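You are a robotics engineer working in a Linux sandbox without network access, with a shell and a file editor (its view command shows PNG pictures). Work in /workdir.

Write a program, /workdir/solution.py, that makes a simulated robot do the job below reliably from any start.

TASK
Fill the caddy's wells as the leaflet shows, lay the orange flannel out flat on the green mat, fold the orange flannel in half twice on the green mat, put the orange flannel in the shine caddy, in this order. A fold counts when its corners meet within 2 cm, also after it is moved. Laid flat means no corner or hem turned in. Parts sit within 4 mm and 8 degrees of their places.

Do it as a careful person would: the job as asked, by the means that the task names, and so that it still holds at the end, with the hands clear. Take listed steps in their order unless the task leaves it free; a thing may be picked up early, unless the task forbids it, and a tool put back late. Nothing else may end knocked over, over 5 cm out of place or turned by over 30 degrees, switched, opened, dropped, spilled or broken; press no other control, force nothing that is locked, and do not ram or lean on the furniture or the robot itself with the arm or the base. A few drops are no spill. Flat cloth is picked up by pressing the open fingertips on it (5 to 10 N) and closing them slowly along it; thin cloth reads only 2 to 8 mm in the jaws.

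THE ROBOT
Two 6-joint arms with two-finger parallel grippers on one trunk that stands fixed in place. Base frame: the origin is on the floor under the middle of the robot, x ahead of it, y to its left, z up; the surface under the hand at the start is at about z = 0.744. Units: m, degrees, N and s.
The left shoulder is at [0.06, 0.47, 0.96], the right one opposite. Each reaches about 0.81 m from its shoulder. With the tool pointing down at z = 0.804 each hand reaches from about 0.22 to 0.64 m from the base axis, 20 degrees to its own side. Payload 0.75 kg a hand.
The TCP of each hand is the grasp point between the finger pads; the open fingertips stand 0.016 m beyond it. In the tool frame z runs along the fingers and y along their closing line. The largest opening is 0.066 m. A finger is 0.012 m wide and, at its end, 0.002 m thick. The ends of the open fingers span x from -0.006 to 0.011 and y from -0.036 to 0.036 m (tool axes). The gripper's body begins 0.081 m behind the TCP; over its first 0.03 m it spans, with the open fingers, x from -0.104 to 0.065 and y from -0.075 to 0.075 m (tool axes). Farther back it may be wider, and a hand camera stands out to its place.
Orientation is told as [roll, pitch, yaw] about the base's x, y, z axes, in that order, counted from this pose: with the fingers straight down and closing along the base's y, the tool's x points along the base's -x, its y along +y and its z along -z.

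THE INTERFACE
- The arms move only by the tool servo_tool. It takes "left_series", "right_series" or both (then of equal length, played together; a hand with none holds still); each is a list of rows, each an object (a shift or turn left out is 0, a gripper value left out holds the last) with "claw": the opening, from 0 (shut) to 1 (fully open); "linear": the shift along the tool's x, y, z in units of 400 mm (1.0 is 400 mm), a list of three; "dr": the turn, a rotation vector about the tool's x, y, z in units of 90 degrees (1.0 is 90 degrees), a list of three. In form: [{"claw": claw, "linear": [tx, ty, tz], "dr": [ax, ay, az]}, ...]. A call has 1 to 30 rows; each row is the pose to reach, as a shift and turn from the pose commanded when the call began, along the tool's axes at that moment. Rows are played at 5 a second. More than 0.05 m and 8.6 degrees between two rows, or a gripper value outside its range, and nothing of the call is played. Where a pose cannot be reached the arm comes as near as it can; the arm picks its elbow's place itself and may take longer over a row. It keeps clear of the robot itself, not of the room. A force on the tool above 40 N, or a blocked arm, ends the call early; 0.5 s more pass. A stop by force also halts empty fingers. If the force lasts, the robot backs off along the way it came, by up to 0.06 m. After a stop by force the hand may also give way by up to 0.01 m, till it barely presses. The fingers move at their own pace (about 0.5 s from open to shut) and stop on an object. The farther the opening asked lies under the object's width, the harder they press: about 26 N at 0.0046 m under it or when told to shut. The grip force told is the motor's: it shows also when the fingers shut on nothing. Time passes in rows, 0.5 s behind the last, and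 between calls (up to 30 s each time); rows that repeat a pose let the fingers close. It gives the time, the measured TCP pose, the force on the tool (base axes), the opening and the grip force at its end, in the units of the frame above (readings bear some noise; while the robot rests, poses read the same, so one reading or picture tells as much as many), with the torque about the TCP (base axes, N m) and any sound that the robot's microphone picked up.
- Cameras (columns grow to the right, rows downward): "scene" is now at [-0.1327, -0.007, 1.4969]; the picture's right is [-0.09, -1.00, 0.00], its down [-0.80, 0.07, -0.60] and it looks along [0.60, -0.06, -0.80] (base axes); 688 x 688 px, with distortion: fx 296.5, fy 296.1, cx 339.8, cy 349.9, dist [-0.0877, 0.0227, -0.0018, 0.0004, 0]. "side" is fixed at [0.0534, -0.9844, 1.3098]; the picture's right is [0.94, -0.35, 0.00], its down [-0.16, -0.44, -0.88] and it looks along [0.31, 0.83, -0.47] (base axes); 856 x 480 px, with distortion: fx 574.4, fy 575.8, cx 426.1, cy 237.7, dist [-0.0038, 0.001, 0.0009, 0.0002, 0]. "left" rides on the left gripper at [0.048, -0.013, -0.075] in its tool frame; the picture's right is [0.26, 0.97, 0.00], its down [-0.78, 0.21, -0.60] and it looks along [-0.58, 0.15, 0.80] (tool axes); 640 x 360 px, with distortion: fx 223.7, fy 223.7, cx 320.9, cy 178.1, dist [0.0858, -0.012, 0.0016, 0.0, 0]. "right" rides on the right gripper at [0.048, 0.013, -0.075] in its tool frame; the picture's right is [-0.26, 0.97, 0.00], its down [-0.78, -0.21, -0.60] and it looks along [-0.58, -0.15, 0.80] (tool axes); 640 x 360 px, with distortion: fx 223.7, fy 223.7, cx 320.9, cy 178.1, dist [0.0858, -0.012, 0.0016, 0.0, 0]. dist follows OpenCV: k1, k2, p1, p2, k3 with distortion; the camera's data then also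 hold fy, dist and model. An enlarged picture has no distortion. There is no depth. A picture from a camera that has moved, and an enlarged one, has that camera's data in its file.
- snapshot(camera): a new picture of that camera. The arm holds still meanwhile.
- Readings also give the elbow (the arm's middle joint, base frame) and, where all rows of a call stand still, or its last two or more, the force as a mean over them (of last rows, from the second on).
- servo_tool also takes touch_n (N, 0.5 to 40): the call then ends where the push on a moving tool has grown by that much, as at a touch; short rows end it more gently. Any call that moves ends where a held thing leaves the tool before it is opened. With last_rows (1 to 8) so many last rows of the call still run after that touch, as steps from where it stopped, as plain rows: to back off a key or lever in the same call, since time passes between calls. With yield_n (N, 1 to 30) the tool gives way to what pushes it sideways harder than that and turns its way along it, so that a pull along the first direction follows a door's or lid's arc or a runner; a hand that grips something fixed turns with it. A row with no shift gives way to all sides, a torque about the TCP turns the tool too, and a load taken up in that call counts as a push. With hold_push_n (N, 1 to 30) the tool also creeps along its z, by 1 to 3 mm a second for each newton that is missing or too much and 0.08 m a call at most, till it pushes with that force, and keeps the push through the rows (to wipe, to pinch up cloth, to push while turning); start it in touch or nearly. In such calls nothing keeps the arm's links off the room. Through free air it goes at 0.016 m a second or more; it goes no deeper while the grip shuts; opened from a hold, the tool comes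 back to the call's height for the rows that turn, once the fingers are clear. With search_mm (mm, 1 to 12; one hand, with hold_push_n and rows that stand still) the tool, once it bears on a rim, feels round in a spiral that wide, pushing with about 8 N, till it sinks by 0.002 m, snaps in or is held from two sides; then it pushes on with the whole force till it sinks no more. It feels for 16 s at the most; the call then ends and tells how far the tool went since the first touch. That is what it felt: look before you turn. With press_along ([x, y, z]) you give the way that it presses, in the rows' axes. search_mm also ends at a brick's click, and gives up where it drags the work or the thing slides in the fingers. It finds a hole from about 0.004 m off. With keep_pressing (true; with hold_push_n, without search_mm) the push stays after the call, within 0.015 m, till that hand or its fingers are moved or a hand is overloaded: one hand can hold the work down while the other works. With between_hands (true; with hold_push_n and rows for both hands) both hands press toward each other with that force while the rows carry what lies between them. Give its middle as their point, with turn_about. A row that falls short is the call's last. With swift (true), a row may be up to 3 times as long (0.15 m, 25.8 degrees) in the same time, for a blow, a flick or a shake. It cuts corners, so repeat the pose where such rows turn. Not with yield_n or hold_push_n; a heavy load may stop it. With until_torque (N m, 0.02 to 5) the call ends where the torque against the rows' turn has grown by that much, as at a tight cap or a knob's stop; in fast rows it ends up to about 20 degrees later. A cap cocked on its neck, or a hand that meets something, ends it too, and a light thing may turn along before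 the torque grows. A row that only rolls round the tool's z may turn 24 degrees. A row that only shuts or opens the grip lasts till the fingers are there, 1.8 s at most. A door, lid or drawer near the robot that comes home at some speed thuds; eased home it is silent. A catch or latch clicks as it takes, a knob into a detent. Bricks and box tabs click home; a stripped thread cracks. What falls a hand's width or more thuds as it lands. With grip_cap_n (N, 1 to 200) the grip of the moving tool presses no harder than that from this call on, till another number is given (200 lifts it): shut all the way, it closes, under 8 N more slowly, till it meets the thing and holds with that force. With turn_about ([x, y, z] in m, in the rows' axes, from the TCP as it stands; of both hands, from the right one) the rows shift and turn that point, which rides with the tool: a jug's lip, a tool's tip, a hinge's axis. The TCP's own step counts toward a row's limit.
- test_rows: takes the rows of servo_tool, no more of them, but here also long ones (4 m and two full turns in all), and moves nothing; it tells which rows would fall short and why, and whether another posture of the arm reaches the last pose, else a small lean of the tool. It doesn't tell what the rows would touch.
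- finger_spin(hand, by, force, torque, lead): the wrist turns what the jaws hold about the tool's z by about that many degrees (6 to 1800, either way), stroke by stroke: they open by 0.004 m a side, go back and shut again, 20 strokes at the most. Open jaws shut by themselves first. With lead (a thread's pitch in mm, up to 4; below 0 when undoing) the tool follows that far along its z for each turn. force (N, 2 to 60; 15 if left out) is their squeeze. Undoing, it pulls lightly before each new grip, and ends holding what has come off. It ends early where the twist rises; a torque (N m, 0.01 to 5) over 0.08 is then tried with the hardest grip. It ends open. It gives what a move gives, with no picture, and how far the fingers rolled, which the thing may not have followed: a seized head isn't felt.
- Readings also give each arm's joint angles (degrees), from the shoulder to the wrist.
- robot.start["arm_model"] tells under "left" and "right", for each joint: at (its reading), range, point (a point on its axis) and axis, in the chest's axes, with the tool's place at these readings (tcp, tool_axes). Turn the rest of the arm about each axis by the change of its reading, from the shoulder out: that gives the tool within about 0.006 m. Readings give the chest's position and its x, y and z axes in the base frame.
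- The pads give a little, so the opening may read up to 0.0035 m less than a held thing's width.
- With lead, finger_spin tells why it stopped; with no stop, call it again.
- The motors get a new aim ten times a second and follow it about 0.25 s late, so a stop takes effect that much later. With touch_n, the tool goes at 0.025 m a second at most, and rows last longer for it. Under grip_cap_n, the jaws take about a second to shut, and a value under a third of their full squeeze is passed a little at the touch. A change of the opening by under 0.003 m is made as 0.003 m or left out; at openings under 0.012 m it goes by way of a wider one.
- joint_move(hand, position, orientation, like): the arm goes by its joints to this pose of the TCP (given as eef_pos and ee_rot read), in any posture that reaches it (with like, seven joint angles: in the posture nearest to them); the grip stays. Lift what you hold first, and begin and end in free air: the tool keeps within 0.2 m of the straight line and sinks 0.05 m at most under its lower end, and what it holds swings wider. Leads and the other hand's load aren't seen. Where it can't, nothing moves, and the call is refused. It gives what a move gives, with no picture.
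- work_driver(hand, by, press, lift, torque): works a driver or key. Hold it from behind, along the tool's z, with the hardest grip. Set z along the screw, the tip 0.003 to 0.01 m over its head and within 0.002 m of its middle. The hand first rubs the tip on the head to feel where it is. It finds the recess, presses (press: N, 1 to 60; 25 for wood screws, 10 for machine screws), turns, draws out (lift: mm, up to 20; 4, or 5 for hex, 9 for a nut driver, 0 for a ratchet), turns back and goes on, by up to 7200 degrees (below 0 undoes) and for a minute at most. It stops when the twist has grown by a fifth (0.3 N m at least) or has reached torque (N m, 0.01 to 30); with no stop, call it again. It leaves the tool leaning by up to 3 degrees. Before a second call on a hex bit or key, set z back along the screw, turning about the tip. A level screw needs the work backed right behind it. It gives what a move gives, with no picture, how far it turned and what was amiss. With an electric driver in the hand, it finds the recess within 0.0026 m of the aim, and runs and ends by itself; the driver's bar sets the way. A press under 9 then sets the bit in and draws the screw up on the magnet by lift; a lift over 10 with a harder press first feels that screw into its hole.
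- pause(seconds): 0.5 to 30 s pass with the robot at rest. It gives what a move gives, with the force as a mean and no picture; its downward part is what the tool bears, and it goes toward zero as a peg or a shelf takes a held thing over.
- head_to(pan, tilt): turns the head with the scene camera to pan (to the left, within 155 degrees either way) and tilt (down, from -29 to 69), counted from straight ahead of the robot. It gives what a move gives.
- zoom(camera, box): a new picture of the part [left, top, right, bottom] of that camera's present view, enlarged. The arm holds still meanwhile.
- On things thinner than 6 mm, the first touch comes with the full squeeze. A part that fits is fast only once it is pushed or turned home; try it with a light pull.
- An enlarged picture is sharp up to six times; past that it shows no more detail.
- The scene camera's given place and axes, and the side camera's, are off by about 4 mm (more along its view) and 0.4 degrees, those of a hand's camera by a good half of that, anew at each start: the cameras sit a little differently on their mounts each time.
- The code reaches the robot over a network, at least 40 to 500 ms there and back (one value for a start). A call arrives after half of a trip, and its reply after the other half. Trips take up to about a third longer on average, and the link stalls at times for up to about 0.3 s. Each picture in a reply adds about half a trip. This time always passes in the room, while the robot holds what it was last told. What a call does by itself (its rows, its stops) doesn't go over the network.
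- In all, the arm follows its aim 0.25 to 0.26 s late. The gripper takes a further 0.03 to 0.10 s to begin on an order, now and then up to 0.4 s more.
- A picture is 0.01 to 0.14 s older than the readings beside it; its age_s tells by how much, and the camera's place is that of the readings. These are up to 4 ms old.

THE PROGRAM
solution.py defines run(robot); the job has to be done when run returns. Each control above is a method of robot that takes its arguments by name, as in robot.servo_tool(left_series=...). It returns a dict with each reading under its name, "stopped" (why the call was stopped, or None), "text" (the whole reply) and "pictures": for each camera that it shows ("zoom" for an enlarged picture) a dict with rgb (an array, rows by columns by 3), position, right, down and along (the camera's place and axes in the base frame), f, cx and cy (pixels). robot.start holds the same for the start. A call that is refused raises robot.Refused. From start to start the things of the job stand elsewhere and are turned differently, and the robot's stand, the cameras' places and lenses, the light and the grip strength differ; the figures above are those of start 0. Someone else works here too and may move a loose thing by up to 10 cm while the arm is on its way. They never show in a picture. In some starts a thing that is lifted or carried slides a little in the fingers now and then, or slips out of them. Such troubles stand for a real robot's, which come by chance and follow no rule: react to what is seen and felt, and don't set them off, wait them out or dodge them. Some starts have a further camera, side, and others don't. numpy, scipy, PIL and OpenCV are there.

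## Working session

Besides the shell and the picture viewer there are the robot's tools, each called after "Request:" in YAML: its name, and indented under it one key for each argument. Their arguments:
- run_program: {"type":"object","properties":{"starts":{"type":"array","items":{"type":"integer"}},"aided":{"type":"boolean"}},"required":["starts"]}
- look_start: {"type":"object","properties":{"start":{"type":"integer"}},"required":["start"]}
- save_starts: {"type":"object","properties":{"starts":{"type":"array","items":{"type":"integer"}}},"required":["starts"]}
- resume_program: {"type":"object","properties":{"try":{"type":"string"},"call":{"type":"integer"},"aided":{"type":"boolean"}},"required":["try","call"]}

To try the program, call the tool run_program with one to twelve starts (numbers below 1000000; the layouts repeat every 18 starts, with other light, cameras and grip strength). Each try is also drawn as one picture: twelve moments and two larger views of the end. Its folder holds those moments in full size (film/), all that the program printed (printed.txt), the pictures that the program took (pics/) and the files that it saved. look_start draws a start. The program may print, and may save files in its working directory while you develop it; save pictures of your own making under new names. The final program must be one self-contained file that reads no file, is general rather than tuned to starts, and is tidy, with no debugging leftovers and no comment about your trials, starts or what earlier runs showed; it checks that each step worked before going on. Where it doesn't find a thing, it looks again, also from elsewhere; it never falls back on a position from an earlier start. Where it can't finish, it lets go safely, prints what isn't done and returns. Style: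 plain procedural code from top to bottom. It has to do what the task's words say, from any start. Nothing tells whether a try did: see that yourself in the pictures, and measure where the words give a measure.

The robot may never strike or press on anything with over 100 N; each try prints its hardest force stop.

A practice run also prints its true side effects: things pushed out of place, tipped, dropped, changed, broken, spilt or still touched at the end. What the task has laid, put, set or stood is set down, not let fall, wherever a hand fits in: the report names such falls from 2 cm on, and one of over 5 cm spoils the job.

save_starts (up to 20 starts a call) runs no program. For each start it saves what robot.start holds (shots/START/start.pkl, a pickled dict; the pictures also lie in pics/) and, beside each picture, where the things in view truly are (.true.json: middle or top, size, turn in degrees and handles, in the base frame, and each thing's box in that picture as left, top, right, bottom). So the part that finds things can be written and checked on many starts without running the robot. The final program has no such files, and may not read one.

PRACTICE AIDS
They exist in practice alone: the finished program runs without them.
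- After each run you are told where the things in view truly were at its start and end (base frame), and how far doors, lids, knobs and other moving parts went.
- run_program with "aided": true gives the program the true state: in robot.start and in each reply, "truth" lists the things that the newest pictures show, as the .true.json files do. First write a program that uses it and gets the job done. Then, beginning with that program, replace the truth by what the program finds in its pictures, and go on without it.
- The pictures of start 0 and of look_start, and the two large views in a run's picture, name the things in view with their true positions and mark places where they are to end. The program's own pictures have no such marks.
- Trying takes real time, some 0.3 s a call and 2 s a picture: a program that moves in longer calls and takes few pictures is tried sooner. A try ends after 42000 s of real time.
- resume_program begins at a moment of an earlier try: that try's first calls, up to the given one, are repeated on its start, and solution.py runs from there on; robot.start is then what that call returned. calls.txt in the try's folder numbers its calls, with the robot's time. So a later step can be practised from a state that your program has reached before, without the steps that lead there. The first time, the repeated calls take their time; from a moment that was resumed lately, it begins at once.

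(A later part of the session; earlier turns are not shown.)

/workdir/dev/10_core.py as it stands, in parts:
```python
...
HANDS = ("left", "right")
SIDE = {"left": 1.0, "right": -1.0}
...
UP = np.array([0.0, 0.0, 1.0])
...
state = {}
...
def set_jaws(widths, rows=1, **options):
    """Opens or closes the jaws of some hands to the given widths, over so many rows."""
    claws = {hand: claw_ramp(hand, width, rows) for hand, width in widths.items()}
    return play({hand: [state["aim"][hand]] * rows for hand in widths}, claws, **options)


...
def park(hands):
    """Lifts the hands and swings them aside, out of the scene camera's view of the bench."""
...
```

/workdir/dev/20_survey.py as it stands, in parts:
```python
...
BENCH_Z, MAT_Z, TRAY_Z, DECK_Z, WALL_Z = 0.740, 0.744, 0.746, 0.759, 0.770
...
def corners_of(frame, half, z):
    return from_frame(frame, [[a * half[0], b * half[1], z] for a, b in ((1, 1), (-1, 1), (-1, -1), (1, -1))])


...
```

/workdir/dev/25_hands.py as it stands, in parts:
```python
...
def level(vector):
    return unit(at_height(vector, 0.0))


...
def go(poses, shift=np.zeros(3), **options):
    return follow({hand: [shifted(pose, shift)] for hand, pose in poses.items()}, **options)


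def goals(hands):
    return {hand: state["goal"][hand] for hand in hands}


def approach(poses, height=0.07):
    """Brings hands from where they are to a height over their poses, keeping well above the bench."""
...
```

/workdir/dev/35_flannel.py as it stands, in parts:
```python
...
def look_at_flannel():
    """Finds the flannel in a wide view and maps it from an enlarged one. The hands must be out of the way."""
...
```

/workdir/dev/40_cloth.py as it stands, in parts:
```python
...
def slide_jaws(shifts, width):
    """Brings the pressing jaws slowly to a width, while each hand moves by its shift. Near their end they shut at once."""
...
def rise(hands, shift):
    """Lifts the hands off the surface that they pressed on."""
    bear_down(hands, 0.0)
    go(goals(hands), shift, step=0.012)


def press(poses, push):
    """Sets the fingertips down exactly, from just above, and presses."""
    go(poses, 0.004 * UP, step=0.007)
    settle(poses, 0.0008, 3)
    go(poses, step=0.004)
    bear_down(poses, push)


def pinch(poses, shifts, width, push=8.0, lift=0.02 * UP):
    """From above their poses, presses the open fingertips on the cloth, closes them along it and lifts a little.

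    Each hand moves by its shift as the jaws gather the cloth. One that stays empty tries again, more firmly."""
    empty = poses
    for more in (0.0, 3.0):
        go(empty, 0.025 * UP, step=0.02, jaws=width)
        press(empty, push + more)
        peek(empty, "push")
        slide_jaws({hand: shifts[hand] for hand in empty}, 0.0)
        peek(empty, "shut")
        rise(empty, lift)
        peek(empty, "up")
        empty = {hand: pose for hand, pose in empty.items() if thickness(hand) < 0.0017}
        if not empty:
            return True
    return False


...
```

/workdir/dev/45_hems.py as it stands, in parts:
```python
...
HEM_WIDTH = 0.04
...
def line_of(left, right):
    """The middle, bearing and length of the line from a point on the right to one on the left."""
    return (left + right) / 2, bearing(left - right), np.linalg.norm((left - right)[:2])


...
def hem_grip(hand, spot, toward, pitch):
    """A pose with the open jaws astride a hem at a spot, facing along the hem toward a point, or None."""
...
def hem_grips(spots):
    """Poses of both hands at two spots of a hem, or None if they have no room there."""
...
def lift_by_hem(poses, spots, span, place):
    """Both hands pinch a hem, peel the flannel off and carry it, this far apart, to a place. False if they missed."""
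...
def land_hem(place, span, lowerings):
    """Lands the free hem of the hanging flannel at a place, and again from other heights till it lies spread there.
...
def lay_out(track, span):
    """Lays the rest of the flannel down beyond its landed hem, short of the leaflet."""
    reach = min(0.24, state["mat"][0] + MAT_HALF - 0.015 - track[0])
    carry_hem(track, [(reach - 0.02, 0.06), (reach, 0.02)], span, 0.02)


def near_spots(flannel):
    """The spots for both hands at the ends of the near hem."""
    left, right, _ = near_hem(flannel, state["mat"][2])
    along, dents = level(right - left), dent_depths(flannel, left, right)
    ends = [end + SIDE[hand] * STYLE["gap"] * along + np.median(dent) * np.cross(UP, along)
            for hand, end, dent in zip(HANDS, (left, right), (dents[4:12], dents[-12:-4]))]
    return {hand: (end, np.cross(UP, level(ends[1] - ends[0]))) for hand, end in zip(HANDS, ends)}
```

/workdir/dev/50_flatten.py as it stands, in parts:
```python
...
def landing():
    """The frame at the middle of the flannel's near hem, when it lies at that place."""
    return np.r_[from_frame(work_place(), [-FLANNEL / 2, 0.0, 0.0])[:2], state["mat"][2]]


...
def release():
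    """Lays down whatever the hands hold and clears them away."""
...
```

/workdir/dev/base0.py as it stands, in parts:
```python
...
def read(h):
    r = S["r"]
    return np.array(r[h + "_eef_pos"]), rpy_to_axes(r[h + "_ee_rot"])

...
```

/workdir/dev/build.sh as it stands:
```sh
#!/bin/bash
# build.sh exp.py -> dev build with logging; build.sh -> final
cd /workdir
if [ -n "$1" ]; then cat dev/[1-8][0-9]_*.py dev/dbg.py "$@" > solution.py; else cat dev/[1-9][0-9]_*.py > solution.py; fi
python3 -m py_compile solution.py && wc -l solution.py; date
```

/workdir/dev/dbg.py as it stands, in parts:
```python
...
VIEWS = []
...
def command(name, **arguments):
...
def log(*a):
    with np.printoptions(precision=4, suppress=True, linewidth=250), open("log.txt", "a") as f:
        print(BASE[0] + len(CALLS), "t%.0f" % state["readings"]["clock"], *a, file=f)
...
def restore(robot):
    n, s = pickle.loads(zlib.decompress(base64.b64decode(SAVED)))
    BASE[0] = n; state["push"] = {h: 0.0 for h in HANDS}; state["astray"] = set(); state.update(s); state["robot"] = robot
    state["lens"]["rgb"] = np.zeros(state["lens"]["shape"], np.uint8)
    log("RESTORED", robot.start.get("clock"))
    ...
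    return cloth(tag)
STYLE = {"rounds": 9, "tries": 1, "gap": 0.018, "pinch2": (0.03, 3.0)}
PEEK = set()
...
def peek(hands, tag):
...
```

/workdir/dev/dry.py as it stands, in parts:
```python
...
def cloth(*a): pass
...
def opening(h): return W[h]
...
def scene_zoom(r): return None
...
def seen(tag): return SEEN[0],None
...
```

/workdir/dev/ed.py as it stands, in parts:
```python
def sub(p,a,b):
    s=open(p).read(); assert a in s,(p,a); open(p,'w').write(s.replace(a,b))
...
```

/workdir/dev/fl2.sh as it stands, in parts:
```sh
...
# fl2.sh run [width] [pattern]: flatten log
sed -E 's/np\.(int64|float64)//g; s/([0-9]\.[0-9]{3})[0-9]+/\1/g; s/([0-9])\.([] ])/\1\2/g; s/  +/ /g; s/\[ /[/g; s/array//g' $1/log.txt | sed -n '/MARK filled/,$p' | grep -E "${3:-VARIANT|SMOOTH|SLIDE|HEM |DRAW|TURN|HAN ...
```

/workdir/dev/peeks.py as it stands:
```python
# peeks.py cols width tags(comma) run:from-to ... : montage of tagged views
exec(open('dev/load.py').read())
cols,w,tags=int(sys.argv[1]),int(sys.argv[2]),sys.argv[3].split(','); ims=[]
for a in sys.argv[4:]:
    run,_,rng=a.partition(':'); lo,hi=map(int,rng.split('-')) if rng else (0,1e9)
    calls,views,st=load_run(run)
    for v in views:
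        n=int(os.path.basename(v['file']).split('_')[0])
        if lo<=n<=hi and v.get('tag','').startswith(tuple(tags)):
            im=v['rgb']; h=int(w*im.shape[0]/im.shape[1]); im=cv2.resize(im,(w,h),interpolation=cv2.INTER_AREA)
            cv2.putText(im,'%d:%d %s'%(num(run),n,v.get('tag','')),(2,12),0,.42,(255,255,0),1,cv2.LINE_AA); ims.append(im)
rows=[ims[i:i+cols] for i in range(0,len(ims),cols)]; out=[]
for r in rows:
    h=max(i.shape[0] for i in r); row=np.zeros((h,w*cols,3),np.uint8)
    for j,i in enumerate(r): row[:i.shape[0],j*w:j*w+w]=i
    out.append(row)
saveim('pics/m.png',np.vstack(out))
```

View /workdir/pics/m.png

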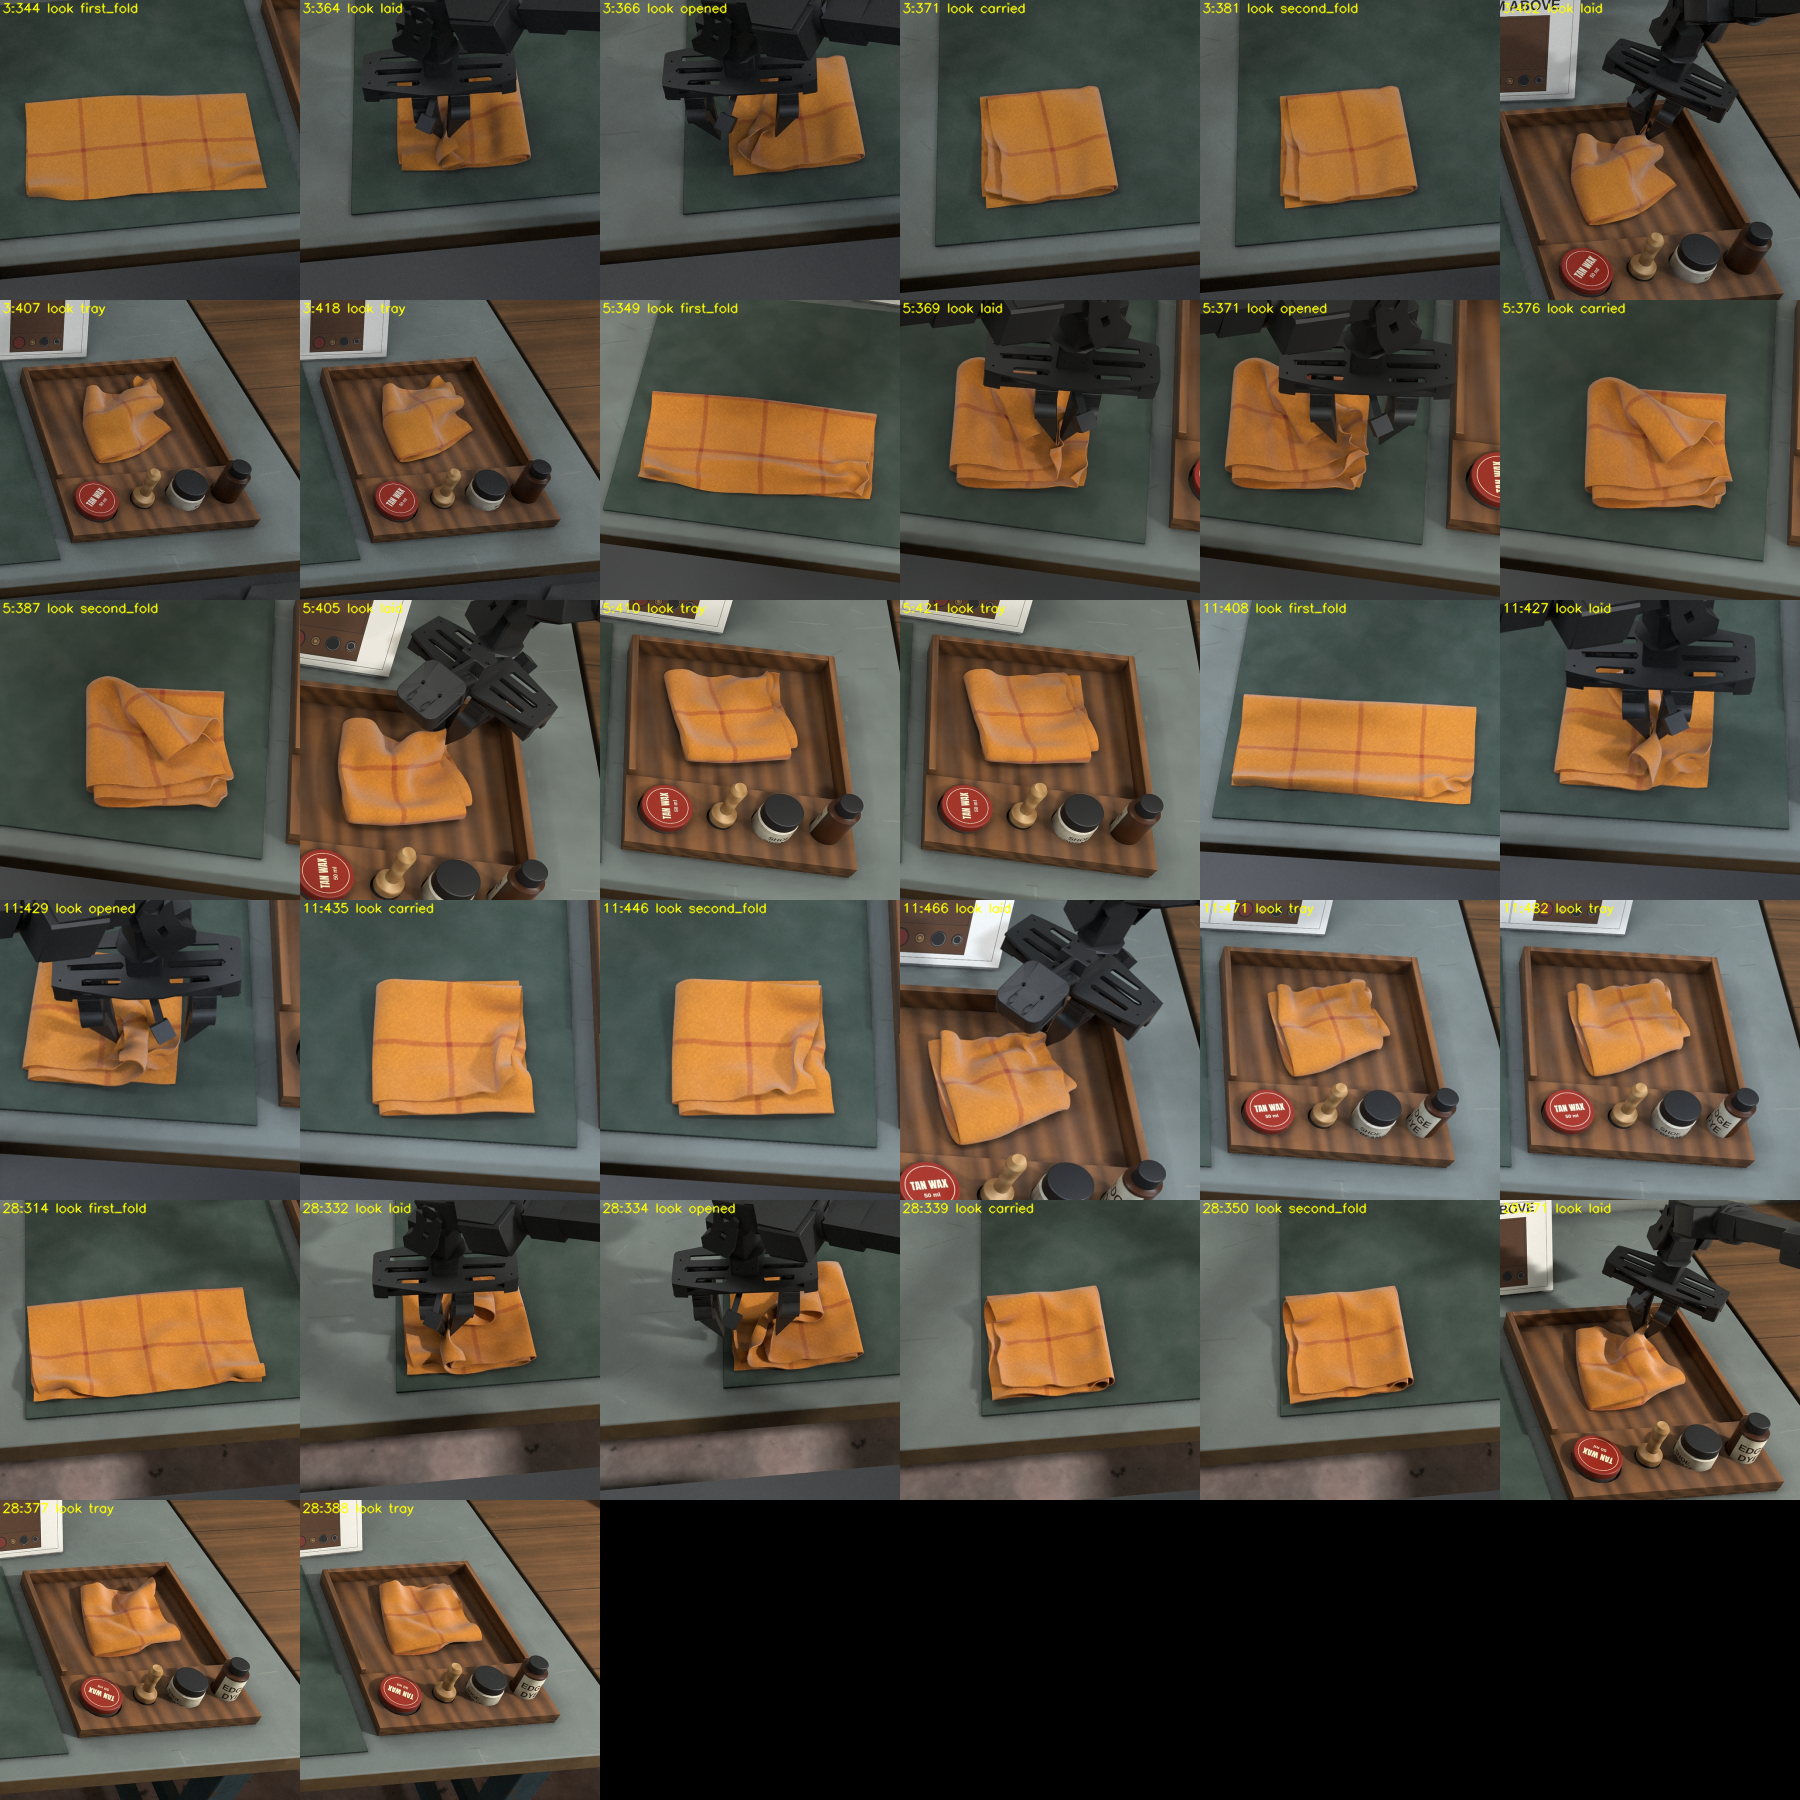

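```bash
cd /workdir && cat > dev/t70.py <<'EOF'
# corners relative to the lowest one, per stage: t70.py runs...
import sys,re,ast,numpy as np
for run in sys.argv[1:]:
    print('==',run, [l.split('VARIANT')[1].strip() for l in open(run+'/log.txt') if 'VARIANT' in l])
    for l in open(run+'/log.txt'):
        m=re.match(r'(\d+) t\d+ CLOTH (look (first_fold|carried|second_fold|missed|crimped|squeezed)|stowed|end|up|laid|opened|patted|set)\b.*?(\[\[.*?\]\])',l)
        if not m: continue
        c=np.array(ast.literal_eval(m.group(4)))*1000
        d=np.linalg.norm(c[:,None]-c[None],axis=2); dxy=np.linalg.norm((c[:,None]-c[None])[...,:2],axis=2)
        tag=m.group(2).replace('look ','')
        if d.max()>200:
            o=np.argsort(-c[:,1]); L=c[o[:2]]; R=c[o[2:]]
            L=L[np.argsort(L[:,2])]; R=R[np.argsort(R[:,2])]
            print('%4s %-11s L %s z0 %.0f R %s z0 %.0f'%(m.group(1),tag,np.round(L[1]-L[0]).astype(int),L[0,2]-744,np.round(R[1]-R[0]).astype(int),R[0,2]-744))
        else:
            b=np.argmin(c[:,2])
            print('%4s %-11s'%(m.group(1),tag),' '.join('(%3.0f %3.0f %2.0f)'%tuple(p) for p in c-np.r_[c[b,:2],744]),'max3 %.0f maxxy %.0f'%(d.max(),dxy.max()))
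EOF
python3 dev/t70.py runs/076_start{3,5,11,28,35,12,26,31,14} | grep -v -E " laid| opened"
```

```text
== runs/076_start3 ['0.018 (0.048, 2.0)']
 307 first_fold  L [-3 -1  1] z0 1 R [18  3  6] z0 1
 333 carried     (  0   0  1) ( 10  -1 18) (  1 -18 20) ( 14   4  1) max3 32 maxxy 26
 343 second_fold (  0   0  1) (  9  -1 15) (  0 -17 15) ( 15   4  1) max3 29 maxxy 26
 359 up          (-10   4 49) ( -7   2 60) (  6  -8 71) (  0   0 43) max3 30 maxxy 20
 368 stowed      (  9 -10 14) ( 14  -7 26) ( 16  15 30) (  0   0  3) max3 35 maxxy 26
 379 end         (  0   0  3) ( 17  -4 13) ( 21  16 26) (  1   5  3) max3 35 maxxy 26
== runs/076_start5 ['0.03 (0.03, 3.0)']
 310 first_fold  L [ 5 -7  1] z0 9 R [ 0 19 13] z0 1
 336 carried     ( 26  -2 10) (  0   0  1) ( -5   8 21) ( 19  -4 21) max3 34 maxxy 33
 347 second_fold ( 27  -1  9) (  0   0  1) ( -7   3 18) ( 13  -3 18) max3 35 maxxy 34
 361 up          (  9  10 64) (  0   0 45) (-10  -3 67) ( -5  -3 61) max3 24 maxxy 23
 369 stowed      ( -1  12 16) (  0   0  3) (  3  -7 22) ( 13   3 10) max3 20 maxxy 19
 380 end         (  4  17  8) (  0   0  3) (  8  -9 12) ( 17   8  4) max3 27 maxxy 26
== runs/076_start11 ['0.018 (0.048, 2.0)']
 367 first_fold  L [ 0 -3  1] z0 2 R [17  6  4] z0 1
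 393 carried     (-10  -6  7) ( 10  14 37) (  0   0  1) ( 17   5  3) max3 41 maxxy 29
 404 second_fold (-10  -7  5) (  6  10 17) (  0   0  1) ( 17   6  4) max3 30 maxxy 30
 420 up          ( -4  -4 55) ( 15  14 70) (  0   0 47) ( 18  20 54) max3 33 maxxy 33
 428 stowed      (  0   0  3) (-12  20 31) ( -6   8  3) (-17  27 17) max3 36 maxxy 32
 439 end         (  0   0  3) (-11  21 28) (-10   8  3) (-16  31 12) max3 36 maxxy 35
== runs/076_start28 ['0.03 (0.048, 2.0)']
 277 first_fold  L [ 7 -8  3] z0 5 R [ 2 -4  9] z0 1
 301 carried     (  0   0  1) (  3  -7  3) ( -6  -1 12) (  3 -12 26) max3 28 maxxy 14
 312 second_fold (  0   0  1) (  1  -4  3) ( -6   0  7) (  1 -10 14) max3 16 maxxy 12
 328 up          (  0   0 61) ( 12 -12 66) (-10  -2 68) (  3  -8 64) max3 24 maxxy 24
 337 stowed      (  0   0 19) ( -8  14 29) ( 10   2 30) (  1  14 27) max3 22 maxxy 22
 348 end         (  0   0  4) (-11  14 16) (  9  -4  8) (  6  10 17) max3 28 maxxy 27
== runs/076_start35 ['0.03 (0.03, 3.0)']
 353 first_fold  L [-7  4  4] z0 5 R [  9 -10   9] z0 1
 373 second_fold L [-8  6  4] z0 5 R [  5 -14   5] z0 1
 399 carried     ( -9   4  8) (-13 -18 23) ( -9   8 16) (  0   0  5) max3 29 maxxy 26
 410 second_fold (  0   0  5) ( -3 -20 17) ( -1   5  8) (  2  -3  6) max3 27 maxxy 25
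 432 up          (  2   5 46) (  0   0 45) ( -5   7 59) (  5   0 56) max3 16 maxxy 12
 442 stowed      (  0   0  8) ( 13   9 17) (  4 -11 28) ( -1   1 23) max3 25 maxxy 22
 453 end         (  0   0  4) ( 16  10 17) ( -2 -13 13) ( -1   1 12) max3 29 maxxy 29
== runs/076_start12 ['0.018 (0.048, 2.0)']
 424 first_fold  L [-21  13   2] z0 3 R [15 -2  5] z0 3
 449 carried     ( 12  -8 26) ( 18 -18  2) (  0   0  1) ( 31 -25 32) max3 50 maxxy 40
 460 second_fold ( 10  -6 20) ( 16 -19  3) (  0   0  1) ( 26 -23 29) max3 45 maxxy 35
 476 up          (  7 -11 67) ( 10 -19 48) (  0   0 47) ( 29 -41 82) max3 61 maxxy 50
 485 stowed      L [  91 -209   12] z0 28 R [-13  10  12] z0 5
== runs/076_start26 ['0.03 (0.048, 2.0)']
 303 first_fold  L [-6 -3  7] z0 1 R [ 3 -7  1] z0 13
 328 carried     (  0   0  1) (  9  -1  1) ( 11  -6 21) ( 11   0 18) max3 24 maxxy 13
 339 second_fold (  0   0  1) ( 11  -2  1) ( 12  -5 13) ( 10   2  9) max3 18 maxxy 13
 343 missed      (  0   0  1) ( 11  -2  1) ( 12  -5 13) ( 10   2  9) max3 18 maxxy 13
 347 missed      (  0   0  1) ( 11  -2  1) ( 12  -5 13) ( 10   2  9) max3 18 maxxy 13
 351 missed      (  0   0  1) ( 11  -2  1) ( 12  -5 13) ( 10   2  9) max3 18 maxxy 13
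== runs/076_start31 ['0.03 (0.03, 3.0)']
 346 first_fold  L [-12  -5   8] z0 2 R [19 23  4] z0 1
 372 carried     (-14  -1  3) (  0   0  1) ( 17   8 26) ( 13   9 15) max3 40 maxxy 32
 383 second_fold (-14   0  3) (  0   0  1) ( 17   9 21) ( 14   7 14) max3 37 maxxy 32
== runs/076_start14 ['0.03 (0.048, 2.0)']
 332 first_fold  L [ 7 -6 20] z0 1 R [13  8 11] z0 1
 358 carried     ( 20 -17  3) (  3   2  3) (  0   0  1) ( 10  12 33) max3 43 maxxy 31
 368 second_fold ( 17 -17  2) (  3   2  3) (  0   0  1) ( 18  16 21) max3 38 maxxy 33
```

```bash
cd /workdir && cat dev/resume.py; cat dev/e41.py; grep -n "MARK" runs/076_start3/log.txt | tail -12; grep -n "def set_jaws" -A14 dev/10_core.py dev/25_hands.py | cut -d- -f3- ; grep -n "def follow" -A42 dev/10_core.py | cut -d- -f2-; grep -n "def play" -A50 dev/10_core.py | cut -d- -f2-
```

```text
import sys, pickle, base64, zlib
m = pickle.load(open(sys.argv[1] + '/marks.pkl', 'rb'))[sys.argv[2]]
open('/workdir/dev/_state.py', 'w').write('\nSAVED = %r\n' % base64.b64encode(zlib.compress(pickle.dumps(m))))
print('call', m[0], 'clock', m[1]['readings']['clock'])

@guarded
def run(robot):
    restore(robot); state["out of reach"] = []
    for _ in range(3):
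        park(HANDS)
        view = look_at_wells()
        if 1 in state["filled"] or not straighten(1, view):
            break
43:129 t172 MARK wells3
59:186 t248 MARK wells4
75:237 t318 MARK wells5
76:237 t318 MARK filled
79:239 t318 MARK look round0
87:257 t348 MARK look round1
102:283 t395 MARK look round2
113:299 t422 MARK free
115:307 t436 MARK look first_fold
129:333 t474 MARK look carried
132:343 t493 MARK look second_fold
144:368 t545 MARK stowed
dev/10_core.py:317:def set_jaws(widths, rows=1, **options):
    """Opens or closes the jaws of some hands to the given widths, over so many rows."""
    claws = {hand: claw_ramp(hand, width, rows) for hand, width in widths.items()}
    return play({hand: [state["aim"][hand]] * rows for hand in widths}, claws, **options)


def reset_aim(hand):
    """Commands the present goal outright, so that the commanded pose is known again. Only in free air."""
    state["trim"][hand] = np.zeros(6)
    position, axes = motor_aim(hand, readings_for(hand, *state["goal"][hand]), state["going"][hand])
    angles = Rotation.from_matrix(axes @ FINGERS_DOWN).as_euler("xyz", degrees=True)
    try:
        command("joint_move", hand=hand, position=position.tolist(), orientation=angles.tolist(),
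                like=state["readings"][hand + "_joint angles"])
        state["aim"][hand] = (position, axes)
244:def follow(paths, step=0.03, swing=False, jaws=None, widths=None, **options):
    """Takes the hands together through lists of true poses, at most step metres a row.

    With jaws, their opening changes evenly to that width on the way; widths gives an opening for each row."""
    aims = {hand: [] for hand in paths}
    for leg in range(len(next(iter(paths.values())))):
        ends = {hand: (state["goal"][hand], path[leg]) for hand, path in paths.items()}
        count = 1
        for hand, (start, end) in ends.items():
            middle = blend(hand, start, end, 0.5, swing)
            for a, b in ((start, middle), (middle, end)):
                count = max(count, math.ceil(2 * np.linalg.norm(b[0] - a[0]) / step - 1e-6),
                            math.ceil(2 * np.linalg.norm(turn_between(a[1], b[1])) / 0.11))
        for hand, (start, end) in ends.items():
            last = readings_for(hand, *start)
            for row in range(1, count + 1):
                q = readings_for(hand, *blend(hand, start, end, row / count, swing))
                state["going"][hand] = np.clip(state["going"][hand] + (q - last) / 0.002, -1, 1)
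                aims[hand].append(motor_aim(hand, q, state["going"][hand]))
                last = q
            state["goal"][hand] = end
    aims = short_rows(aims)
    rows = len(next(iter(aims.values())))
    claws = {} if jaws is None else {hand: claw_ramp(hand, jaws, rows) for hand in aims}
    if widths is not None:
        claws = {hand: np.r_[widths, [widths[-1]] * rows][:rows] / FULL_OPENING for hand in aims}
    for first in range(0, rows, 30):
        reply = play({hand: poses[first:first + 30] for hand, poses in aims.items()},
                     {hand: ramp[first:first + 30] for hand, ramp in claws.items()}, **options)
        if reply["stopped"]:
            break
    return reply


def claw_ramp(hand, width, rows):
    return np.linspace(opening(hand), width, rows + 1)[1:] / FULL_OPENING


def short_rows(aims):
    """Splits the rows that would be too long to be played."""
    split = {hand: [] for hand in aims}
    for row in range(len(next(iter(aims.values())))):
        ends = {hand: (poses[row - 1] if row else state["aim"][hand], poses[row]) for hand, poses in aims.items()}
201:def play(aims, claws=None, **options):
    """Plays lists of commanded poses, for one hand or both, in one call."""
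    series = {}
    for hand, poses in aims.items():
        origin, frame = state["aim"][hand]
        rows = [{"linear": (frame.T @ (position - origin) / 0.4).tolist(),
                 "dr": (frame.T @ turn_between(frame, axes) / (math.pi / 2)).tolist()} for position, axes in poses]
        for row, claw in zip(rows, (claws or {}).get(hand, [])):
            row["claw"] = float(np.clip(claw, 0.0, 1.0))
        series[hand + "_series"] = rows
    reply = command("servo_tool", **series, **options)
    short = re.search(r"hand out of reach.*?row (\d+)", reply["text"])
    for hand, poses in aims.items():
        state["aim"][hand] = poses[int(short[1]) - 1 if short else -1]
        if reply["stopped"]:
            take_stock(hand)
        elif short:
            state["goal"][hand] = hand_pose(hand)
            state["astray"].add(hand)
    return dict(reply, stopped=reply["stopped"] or short)


def take_stock(hand):
    """Takes the pose that the readings tell as the goal, after a call that ended at a place of its own."""
    state["goal"][hand] = hand_pose(hand)
    state["going"][hand], state["push"][hand] = np.zeros(6), 0.0
    state["aim"][hand] = motor_aim(hand, read_joints(hand), 0.0)
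    state["astray"].add(hand)


def blend(hand, start, end, share, swing):
    """A pose between two others: on the straight line, or swinging round the shoulder.

    The wrist rolls the way that its range allows, which is not always the shorter one."""
    first, last = start[0] - SHOULDER[hand], end[0] - SHOULDER[hand]
    angle = wrapped(bearing(last) - bearing(first))
    (facing, lean), (end_facing, end_lean) = attitude(start[1]), attitude(end[1])
    roll = wrapped(end_facing - bearing(last)) - wrapped(facing - bearing(first))
    swung, whole = turn(UP * angle * share * swing), turn(-UP * angle * swing)
    return (SHOULDER[hand] + swung @ (first + share * (whole @ last - first)),
            tool_axes(facing + share * (angle + roll), swung @ (lean + share * (whole @ end_lean - lean))))


def follow(paths, step=0.03, swing=False, jaws=None, widths=None, **options):
    """Takes the hands together through lists of true poses, at most step metres a row.

    With jaws, their opening changes evenly to that width on the way; widths gives an opening for each row."""
    aims = {hand: [] for hand in paths}
    for leg in range(len(next(iter(paths.values())))):
        ends = {hand: (state["goal"][hand], path[leg]) for hand, path in paths.items()}
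        count = 1
```

```bash
cd /workdir
python3 dev/resume.py runs/076_start3 "look round2" && cp dev/_state.py dev/_flat3.py && cat > dev/e42.py <<'EOF'

def trial(hand, point, inward, gap, hold, cap=None, tag=""):
    pose = hem_grip(hand, (point, inward), point + SIDE[hand] * np.cross(inward, UP) * 1.0, 0)
    if pose is None: log("no pose"); return
    approach({hand: pose})
    go({hand: pose}, 0.025 * UP, step=0.02, jaws=HEM_WIDTH)
    if cap: set_jaws({hand: HEM_WIDTH}, 1, grip_cap_n=cap)
    press({hand: pose}, 8.0)
    slide_jaws({hand: (HEM_WIDTH - gap) / 2 * inward}, gap)
    log("shut", opening(hand), state["readings"][hand + "_finger_force"])
    rise([hand], 0.02 * UP)
    command("pause", seconds=hold)
    scene_zoom(corners_of([point[0], point[1], 0], (0.07, 0.07), MAT_Z)); VIEWS[-1][1]["tag"] = "look held " + tag; cloth("held " + tag)
    log("held", opening(hand), state["readings"][hand + "_finger_force"])
    go(goals([hand]), -0.014 * UP - 0.015 * inward, step=0.006)
    go(goals([hand]), -HEM_WIDTH / 2 * inward, step=0.005, jaws=HEM_WIDTH)
    go(goals([hand]), 0.06 * UP, step=0.02)
    if cap: set_jaws({hand: HEM_WIDTH}, 1, grip_cap_n=200)
    park([hand])
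    scene_zoom(corners_of([point[0], point[1], 0], (0.07, 0.07), MAT_Z)); VIEWS[-1][1]["tag"] = "look after " + tag; cloth("after " + tag)

@guarded
def run(robot):
    restore(robot)
    f = seen("look flat")[0]
    b = f["box"]  # far-left, near-left, near-right, far-right
    ex, ey = level(b[0] - b[1]), level(b[1] - b[2])
    trial("right", b[2] + 0.054 * ey, ex, 0.007, 8, tag="gap7")
    b = look_at_flannel()["box"]
    trial("left", b[1] - 0.054 * ey, ex, 0.0035, 8, tag="gap3.5")
    b = look_at_flannel()["box"]
    trial("right", b[2] + 0.162 * ex, ey, 0.0, 8, cap=3, tag="cap3")
    b = look_at_flannel()["box"]
    trial("left", b[1] + 0.162 * ex, -ey, 0.0, 8, tag="full")
    seen("look end")
EOF
dev/build.sh dev/_state.py dev/e42.py
```

```text
call 283 clock 394.6
2377 solution.py
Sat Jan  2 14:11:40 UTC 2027
```

Request:
resume_program:
  try: "076_start3"
  call: 283
  aided: true

```text
start 3: the program ran to its end; ended at 557 s after 91 calls; force stops 0; side effects: none; picture: runs/077_start3/film.png
truly, at the start (base frame, m): wax tin middle [0.38, 0.354, 0.753], turned -11.0 degrees; dauber middle [0.336, 0.139, 0.779], turned -23.0 degrees; cream jar middle [0.301, 0.279, 0.764], turned 109.0 degrees; edge dye bottle middle [0.296, 0.374, 0.777], turned -120.0 degrees; orange flannel middle [0.579, 0.285, 0.755], its own corners [[0.613, 0.268, 0.741], [0.58, 0.194, 0.741], [0.61, 0.187, 0.741], [0.486, 0.32, 0.741]], 35% lying open; green mat top [0.445, -0.085, 0.744], turned -90.0 degrees; caddy top [0.475, -0.41, 0.746], turned -90.0 degrees; steel shank middle [0.38, 0.523, 0.76], turned 0.0 degrees; heel dowel middle [0.473, 0.525, 0.769], turned 0.0 degrees; heel dowel middle [0.518, 0.525, 0.769], turned 0.0 degrees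; rubber top piece middle [0.344, 0.585, 0.762], turned 0.0 degrees; cork filler middle [0.447, 0.586, 0.76], turned 0.0 degrees; toe plate middle [0.541, 0.585, 0.761], turned 0.0 degrees
truly, at the end (base frame, m): wax tin middle [0.332, -0.326, 0.759], turned -48.0 degrees; dauber middle [0.33, -0.39, 0.785], turned -29.0 degrees; cream jar middle [0.331, -0.448, 0.77], turned -50.0 degrees; edge dye bottle middle [0.33, -0.506, 0.783], turned 73.0 degrees; orange flannel middle [0.43, -0.054, 0.746], its own corners [[0.299, 0.088, 0.745], [0.292, -0.187, 0.745], [0.554, -0.197, 0.759], [0.551, 0.075, 0.762]], 96% lying open; green mat top [0.445, -0.085, 0.744], turned -90.0 degrees; caddy top [0.475, -0.41, 0.746], turned -90.0 degrees; rubber top piece middle [0.344, 0.585, 0.762], turned 0.0 degrees; dark heel lift middle [0.344, 0.673, 0.761], turned 0.0 degrees; steel shank middle [0.38, 0.523, 0.76], turned 0.0 degrees; cork filler middle [0.447, 0.586, 0.76], turned 0.0 degrees; dark heel lift middle [0.444, 0.673, 0.761], turned 0.0 degrees; parts board middle [0.445, 0.665, 0.756], turned -90.0 degrees; heel dowel middle [0.473, 0.525, 0.769], turned 0.0 degrees; leather sole middle [0.445, 0.773, 0.768], turned 0.0 degrees; heel dowel middle [0.518, 0.525, 0.769], turned 0.0 degrees
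```

```bash
cd /workdir && grep -E "shut|held|after|STOP|Error|no pose" runs/077_start3/log.txt | sed -E 's/ sides.*//' | cut -c1-220; python3 dev/peeks.py 5 360 "look flat,look held,look after,look end" runs/077_start3
```

```text
295 t412 shut 0.0065 0.0
299 t423 CLOTH held gap7 0.94 [[0.306, 0.085, 0.745], [0.306, -0.173, 0.772], [0.557, -0.204, 0.76], [0.565, 0.067, 0.762]] top 0.781
299 t423 held 0.0066 0.0
304 t432 CLOTH after gap7 0.97 [[0.307, 0.087, 0.745], [0.295, -0.185, 0.745], [0.557, -0.205, 0.76], [0.565, 0.067, 0.762]] top 0.762
314 t447 shut 0.0044 6.3
315 t448 STOPPED servo_tool stopped in row 4 (left hand): the held thing left the tool; the commanded pose is now the measured one
318 t458 CLOTH held gap3.5 0.92 [[0.307, 0.073, 0.764], [0.29, -0.184, 0.746], [0.552, -0.196, 0.76], [0.55, 0.075, 0.761]] top 0.78
318 t458 held 0.0029 1.3
324 t468 CLOTH after gap3.5 0.96 [[0.291, 0.084, 0.745], [0.289, -0.185, 0.745], [0.55, -0.195, 0.76], [0.551, 0.075, 0.761]] top 0.761
338 t489 shut 0.0027 4.1
342 t500 CLOTH held cap3 0.91 [[0.292, 0.082, 0.745], [0.303, -0.194, 0.745], [0.548, -0.199, 0.767], [0.551, 0.07, 0.761]] top 0.784
342 t500 held 0.0027 4.5
349 t513 CLOTH after cap3 0.95 [[0.293, 0.077, 0.745], [0.293, -0.197, 0.745], [0.546, -0.208, 0.759], [0.552, 0.064, 0.761]] top 0.761
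362 t533 shut 0.0024 27.8
366 t544 CLOTH held full 0.92 [[0.311, 0.088, 0.745], [0.291, -0.189, 0.745], [0.552, -0.202, 0.759], [0.546, 0.068, 0.761]] top 0.786
366 t544 held 0.0024 28.4
372 t557 CLOTH after full 0.96 [[0.299, 0.088, 0.745], [0.292, -0.187, 0.745], [0.554, -0.197, 0.759], [0.551, 0.075, 0.762]] top 0.762
```

View /workdir/pics/m.png

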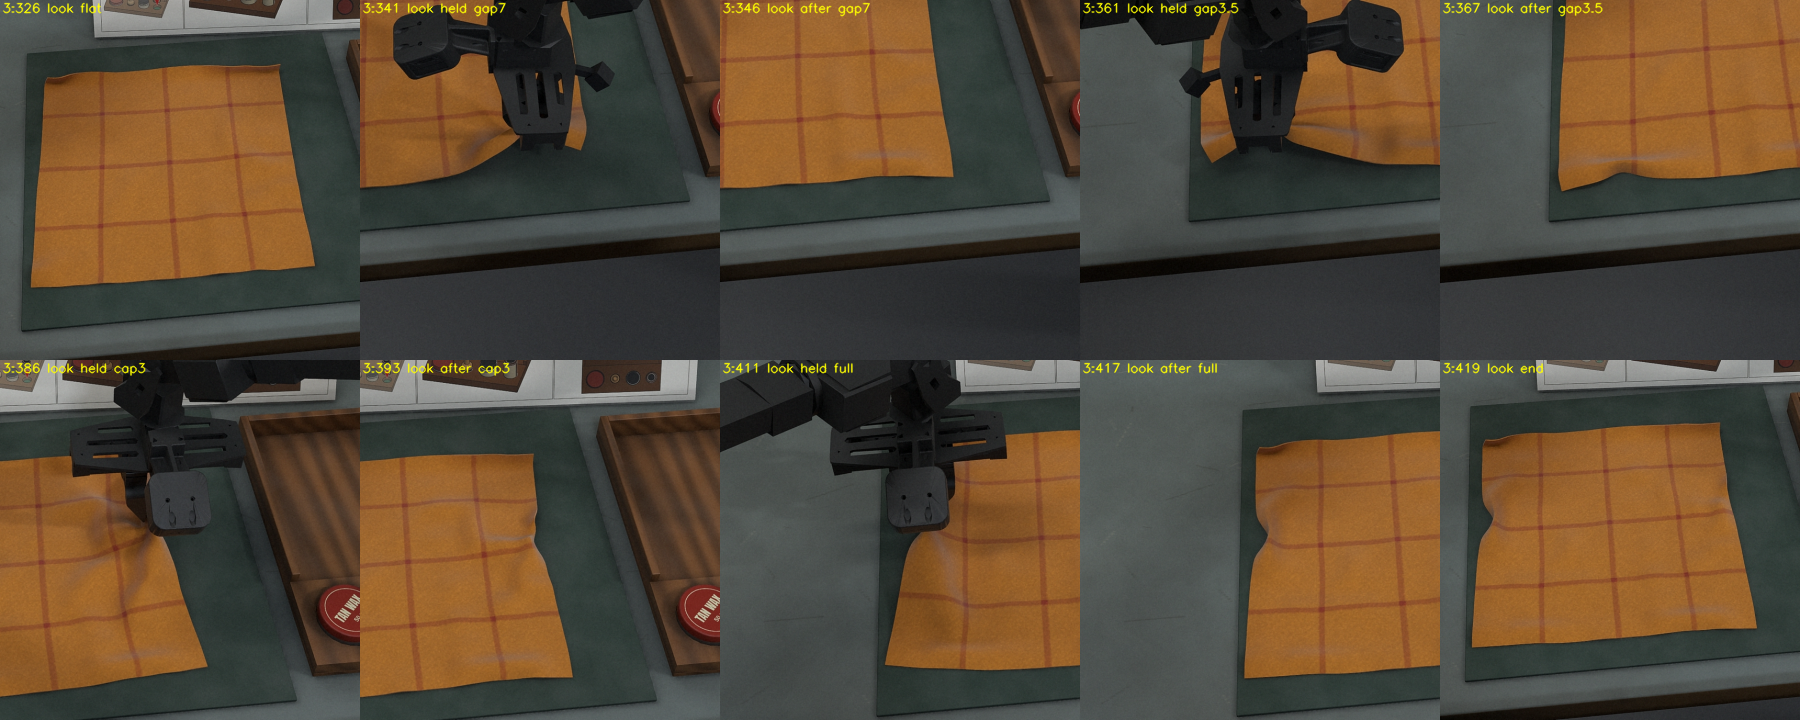

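```bash
cd /workdir && cat dev/ed.py && cat > /tmp/p.py <<'EOF'
exec(open('dev/ed.py').read())
sub('dev/40_cloth.py', 'slide_jaws({hand: shifts[hand] for hand in empty}, 0.0)', 'slide_jaws({hand: shifts[hand] * (1 - STYLE["grip"] / width) for hand in empty}, STYLE["grip"])')
sub('dev/dbg.py', '"tries": 1,', '"tries": 1, "grip": 0.0,')
EOF
python3 /tmp/p.py; cat > dev/e43.py <<'EOF'

@guarded
def run(robot):
    restore(robot); PEEK.update(["hang"])
    STYLE["grip"] = 0.007
    f = look_at_flannel()
    spots, place = near_spots(f), landing()
    poses, span = hem_grips(spots), line_of(spots["left"][0], spots["right"][0])[2]
    lift_by_hem(poses, spots, span, place)
    peek(HANDS, "hang")
    lay_out(land_hem(place, span, (0.0,))[1], span)
    log("W", [opening(h) for h in HANDS])
    release()
    seen("look end")
EOF
dev/build.sh dev/_state.py dev/e43.py
```

```text
def sub(p,a,b):
    s=open(p).read(); assert a in s,(p,a); open(p,'w').write(s.replace(a,b))
def between(p,a,b,new):
    s=open(p).read(); i=s.index(a); j=s.index(b,i) if b else len(s); open(p,'w').write(s[:i]+new+s[j:])
2356 solution.py
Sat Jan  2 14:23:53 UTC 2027
```

Request:
resume_program:
  try: "076_start3"
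  call: 283
  aided: true

```text
start 3: the program ran to its end; ended at 434 s after 26 calls; force stops 0; side effects: none; picture: runs/078_start3/film.png
truly, at the start (base frame, m): wax tin middle [0.38, 0.354, 0.753], turned -11.0 degrees; dauber middle [0.336, 0.139, 0.779], turned -23.0 degrees; cream jar middle [0.301, 0.279, 0.764], turned 109.0 degrees; edge dye bottle middle [0.296, 0.374, 0.777], turned -120.0 degrees; orange flannel middle [0.579, 0.285, 0.755], its own corners [[0.613, 0.268, 0.741], [0.58, 0.194, 0.741], [0.61, 0.187, 0.741], [0.486, 0.32, 0.741]], 35% lying open; green mat top [0.445, -0.085, 0.744], turned -90.0 degrees; caddy top [0.475, -0.41, 0.746], turned -90.0 degrees; steel shank middle [0.38, 0.523, 0.76], turned 0.0 degrees; heel dowel middle [0.473, 0.525, 0.769], turned 0.0 degrees; heel dowel middle [0.518, 0.525, 0.769], turned 0.0 degrees; rubber top piece middle [0.344, 0.585, 0.762], turned 0.0 degrees; cork filler middle [0.447, 0.586, 0.76], turned 0.0 degrees; toe plate middle [0.541, 0.585, 0.761], turned 0.0 degrees
truly, at the end (base frame, m): wax tin middle [0.332, -0.326, 0.759], turned -48.0 degrees; dauber middle [0.33, -0.39, 0.785], turned -29.0 degrees; cream jar middle [0.331, -0.448, 0.77], turned -50.0 degrees; edge dye bottle middle [0.33, -0.506, 0.783], turned 73.0 degrees; orange flannel middle [0.435, -0.056, 0.746], its own corners [[0.302, 0.084, 0.745], [0.304, -0.189, 0.748], [0.559, -0.197, 0.76], [0.556, 0.074, 0.762]], 97% lying open; green mat top [0.445, -0.085, 0.744], turned -90.0 degrees; caddy top [0.475, -0.41, 0.746], turned -90.0 degrees; rubber top piece middle [0.344, 0.585, 0.762], turned 0.0 degrees; dark heel lift middle [0.344, 0.673, 0.761], turned 0.0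 degrees; steel shank middle [0.38, 0.523, 0.76], turned 0.0 degrees; cork filler middle [0.447, 0.586, 0.76], turned 0.0 degrees; dark heel lift middle [0.444, 0.673, 0.761], turned 0.0 degrees; parts board middle [0.445, 0.665, 0.756], turned -90.0 degrees; heel dowel middle [0.473, 0.525, 0.769], turned 0.0 degrees; leather sole middle [0.445, 0.773, 0.768], turned 0.0 degrees; heel dowel middle [0.518, 0.525, 0.769], turned 0.0 degrees
```

```bash
cd /workdir && grep -E "shut|CLOTH|STOP|Error|no pose" runs/078_start3/log.txt | sed -E 's/ sides.*//' | cut -c1-220; python3 dev/peeks.py 4 360 "look hang,look free,look end" runs/078_start3
```

```text
295 t412    shut left [0.3303 0.0709 0.7475] miss [-6.2 -1.  -0.8] lean 14 Fz 10.3 w 0.0063 0.0
295 t412    shut right [ 0.3327 -0.1663  0.7476] miss [-1.3  2.1 -0.6] lean 14 Fz 9.0 w 0.007 0.0
299 t419 CLOTH hang 0.97 [[0.302, 0.084, 0.745], [0.304, -0.189, 0.748], [0.559, -0.197, 0.76], [0.556, 0.074, 0.762]] top 0.762
301 t420 CLOTH hang 0.97 [[0.302, 0.084, 0.745], [0.304, -0.189, 0.748], [0.559, -0.197, 0.76], [0.556, 0.074, 0.762]] top 0.762
303 t423 CLOTH free 0.97 [[0.302, 0.084, 0.745], [0.304, -0.189, 0.748], [0.559, -0.197, 0.76], [0.556, 0.074, 0.762]] top 0.762
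309 t433 CLOTH look end A 1.047 S [277. 280. 276. 272.] G [5. 7. 3. 1.] N 5 [  5.   4.   3.   2.   2.   2. 275.] 0.97 [[0.302, 0.084, 0.745], [0.304, -0.189, 0.748], [0.559, -0.197, 0.76], [0.556, 0.074, 0.762]] top 0.76
```

View /workdir/pics/m.png

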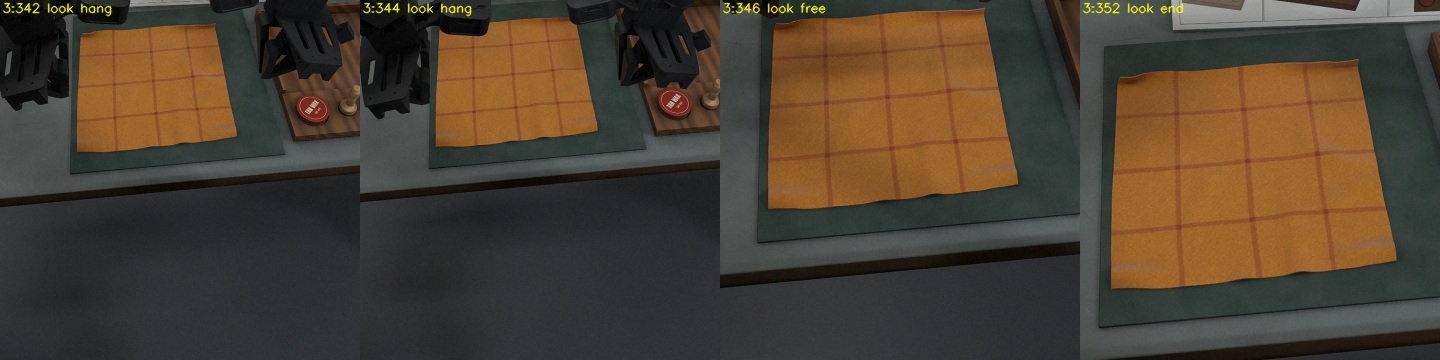

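```bash
cd /workdir && cat > dev/e43.py <<'EOF'

@guarded
def run(robot):
    restore(robot); PEEK.update(["hang"])
    STYLE["grip"] = 0.0
    set_jaws({h: 0.05 for h in HANDS}, 1, grip_cap_n=1)
    f = look_at_flannel()
    spots, place = near_spots(f), landing()
    poses, span = hem_grips(spots), line_of(spots["left"][0], spots["right"][0])[2]
    lift_by_hem(poses, spots, span, place)
    lay_out(land_hem(place, span, (0.0,))[1], span)
    peek(HANDS, "laid")
    release()
    seen("look end")
EOF
dev/build.sh dev/_state.py dev/e43.py
```

```text
2356 solution.py
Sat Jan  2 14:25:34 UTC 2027
```

Request:
resume_program:
  try: "076_start3"
  call: 283
  aided: true

```text
start 3: the program ran to its end; ended at 435 s after 26 calls; force stops 0; side effects: none; picture: runs/079_start3/film.png
truly, at the start (base frame, m): wax tin middle [0.38, 0.354, 0.753], turned -11.0 degrees; dauber middle [0.336, 0.139, 0.779], turned -23.0 degrees; cream jar middle [0.301, 0.279, 0.764], turned 109.0 degrees; edge dye bottle middle [0.296, 0.374, 0.777], turned -120.0 degrees; orange flannel middle [0.579, 0.285, 0.755], its own corners [[0.613, 0.268, 0.741], [0.58, 0.194, 0.741], [0.61, 0.187, 0.741], [0.486, 0.32, 0.741]], 35% lying open; green mat top [0.445, -0.085, 0.744], turned -90.0 degrees; caddy top [0.475, -0.41, 0.746], turned -90.0 degrees; steel shank middle [0.38, 0.523, 0.76], turned 0.0 degrees; heel dowel middle [0.473, 0.525, 0.769], turned 0.0 degrees; heel dowel middle [0.518, 0.525, 0.769], turned 0.0 degrees; rubber top piece middle [0.344, 0.585, 0.762], turned 0.0 degrees; cork filler middle [0.447, 0.586, 0.76], turned 0.0 degrees; toe plate middle [0.541, 0.585, 0.761], turned 0.0 degrees
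truly, at the end (base frame, m): wax tin middle [0.332, -0.326, 0.759], turned -48.0 degrees; dauber middle [0.33, -0.39, 0.785], turned -29.0 degrees; cream jar middle [0.331, -0.448, 0.77], turned -50.0 degrees; edge dye bottle middle [0.33, -0.506, 0.783], turned 73.0 degrees; orange flannel middle [0.444, -0.057, 0.745], its own corners [[0.568, 0.084, 0.76], [0.572, -0.189, 0.759], [0.311, -0.201, 0.745], [0.308, 0.074, 0.745]], 100% lying open; green mat top [0.445, -0.085, 0.744], turned -90.0 degrees; caddy top [0.475, -0.41, 0.746], turned -90.0 degrees; rubber top piece middle [0.344, 0.585, 0.762], turned 0.0 degrees; dark heel lift middle [0.344, 0.673, 0.761], turned 0.0 degrees; steel shank middle [0.38, 0.523, 0.76], turned 0.0 degrees; cork filler middle [0.447, 0.586, 0.76], turned 0.0 degrees; dark heel lift middle [0.444, 0.673, 0.761], turned 0.0 degrees; parts board middle [0.445, 0.665, 0.756], turned -90.0 degrees; heel dowel middle [0.473, 0.525, 0.769], turned 0.0 degrees; leather sole middle [0.445, 0.773, 0.768], turned 0.0 degrees; heel dowel middle [0.518, 0.525, 0.769], turned 0.0 degrees
```

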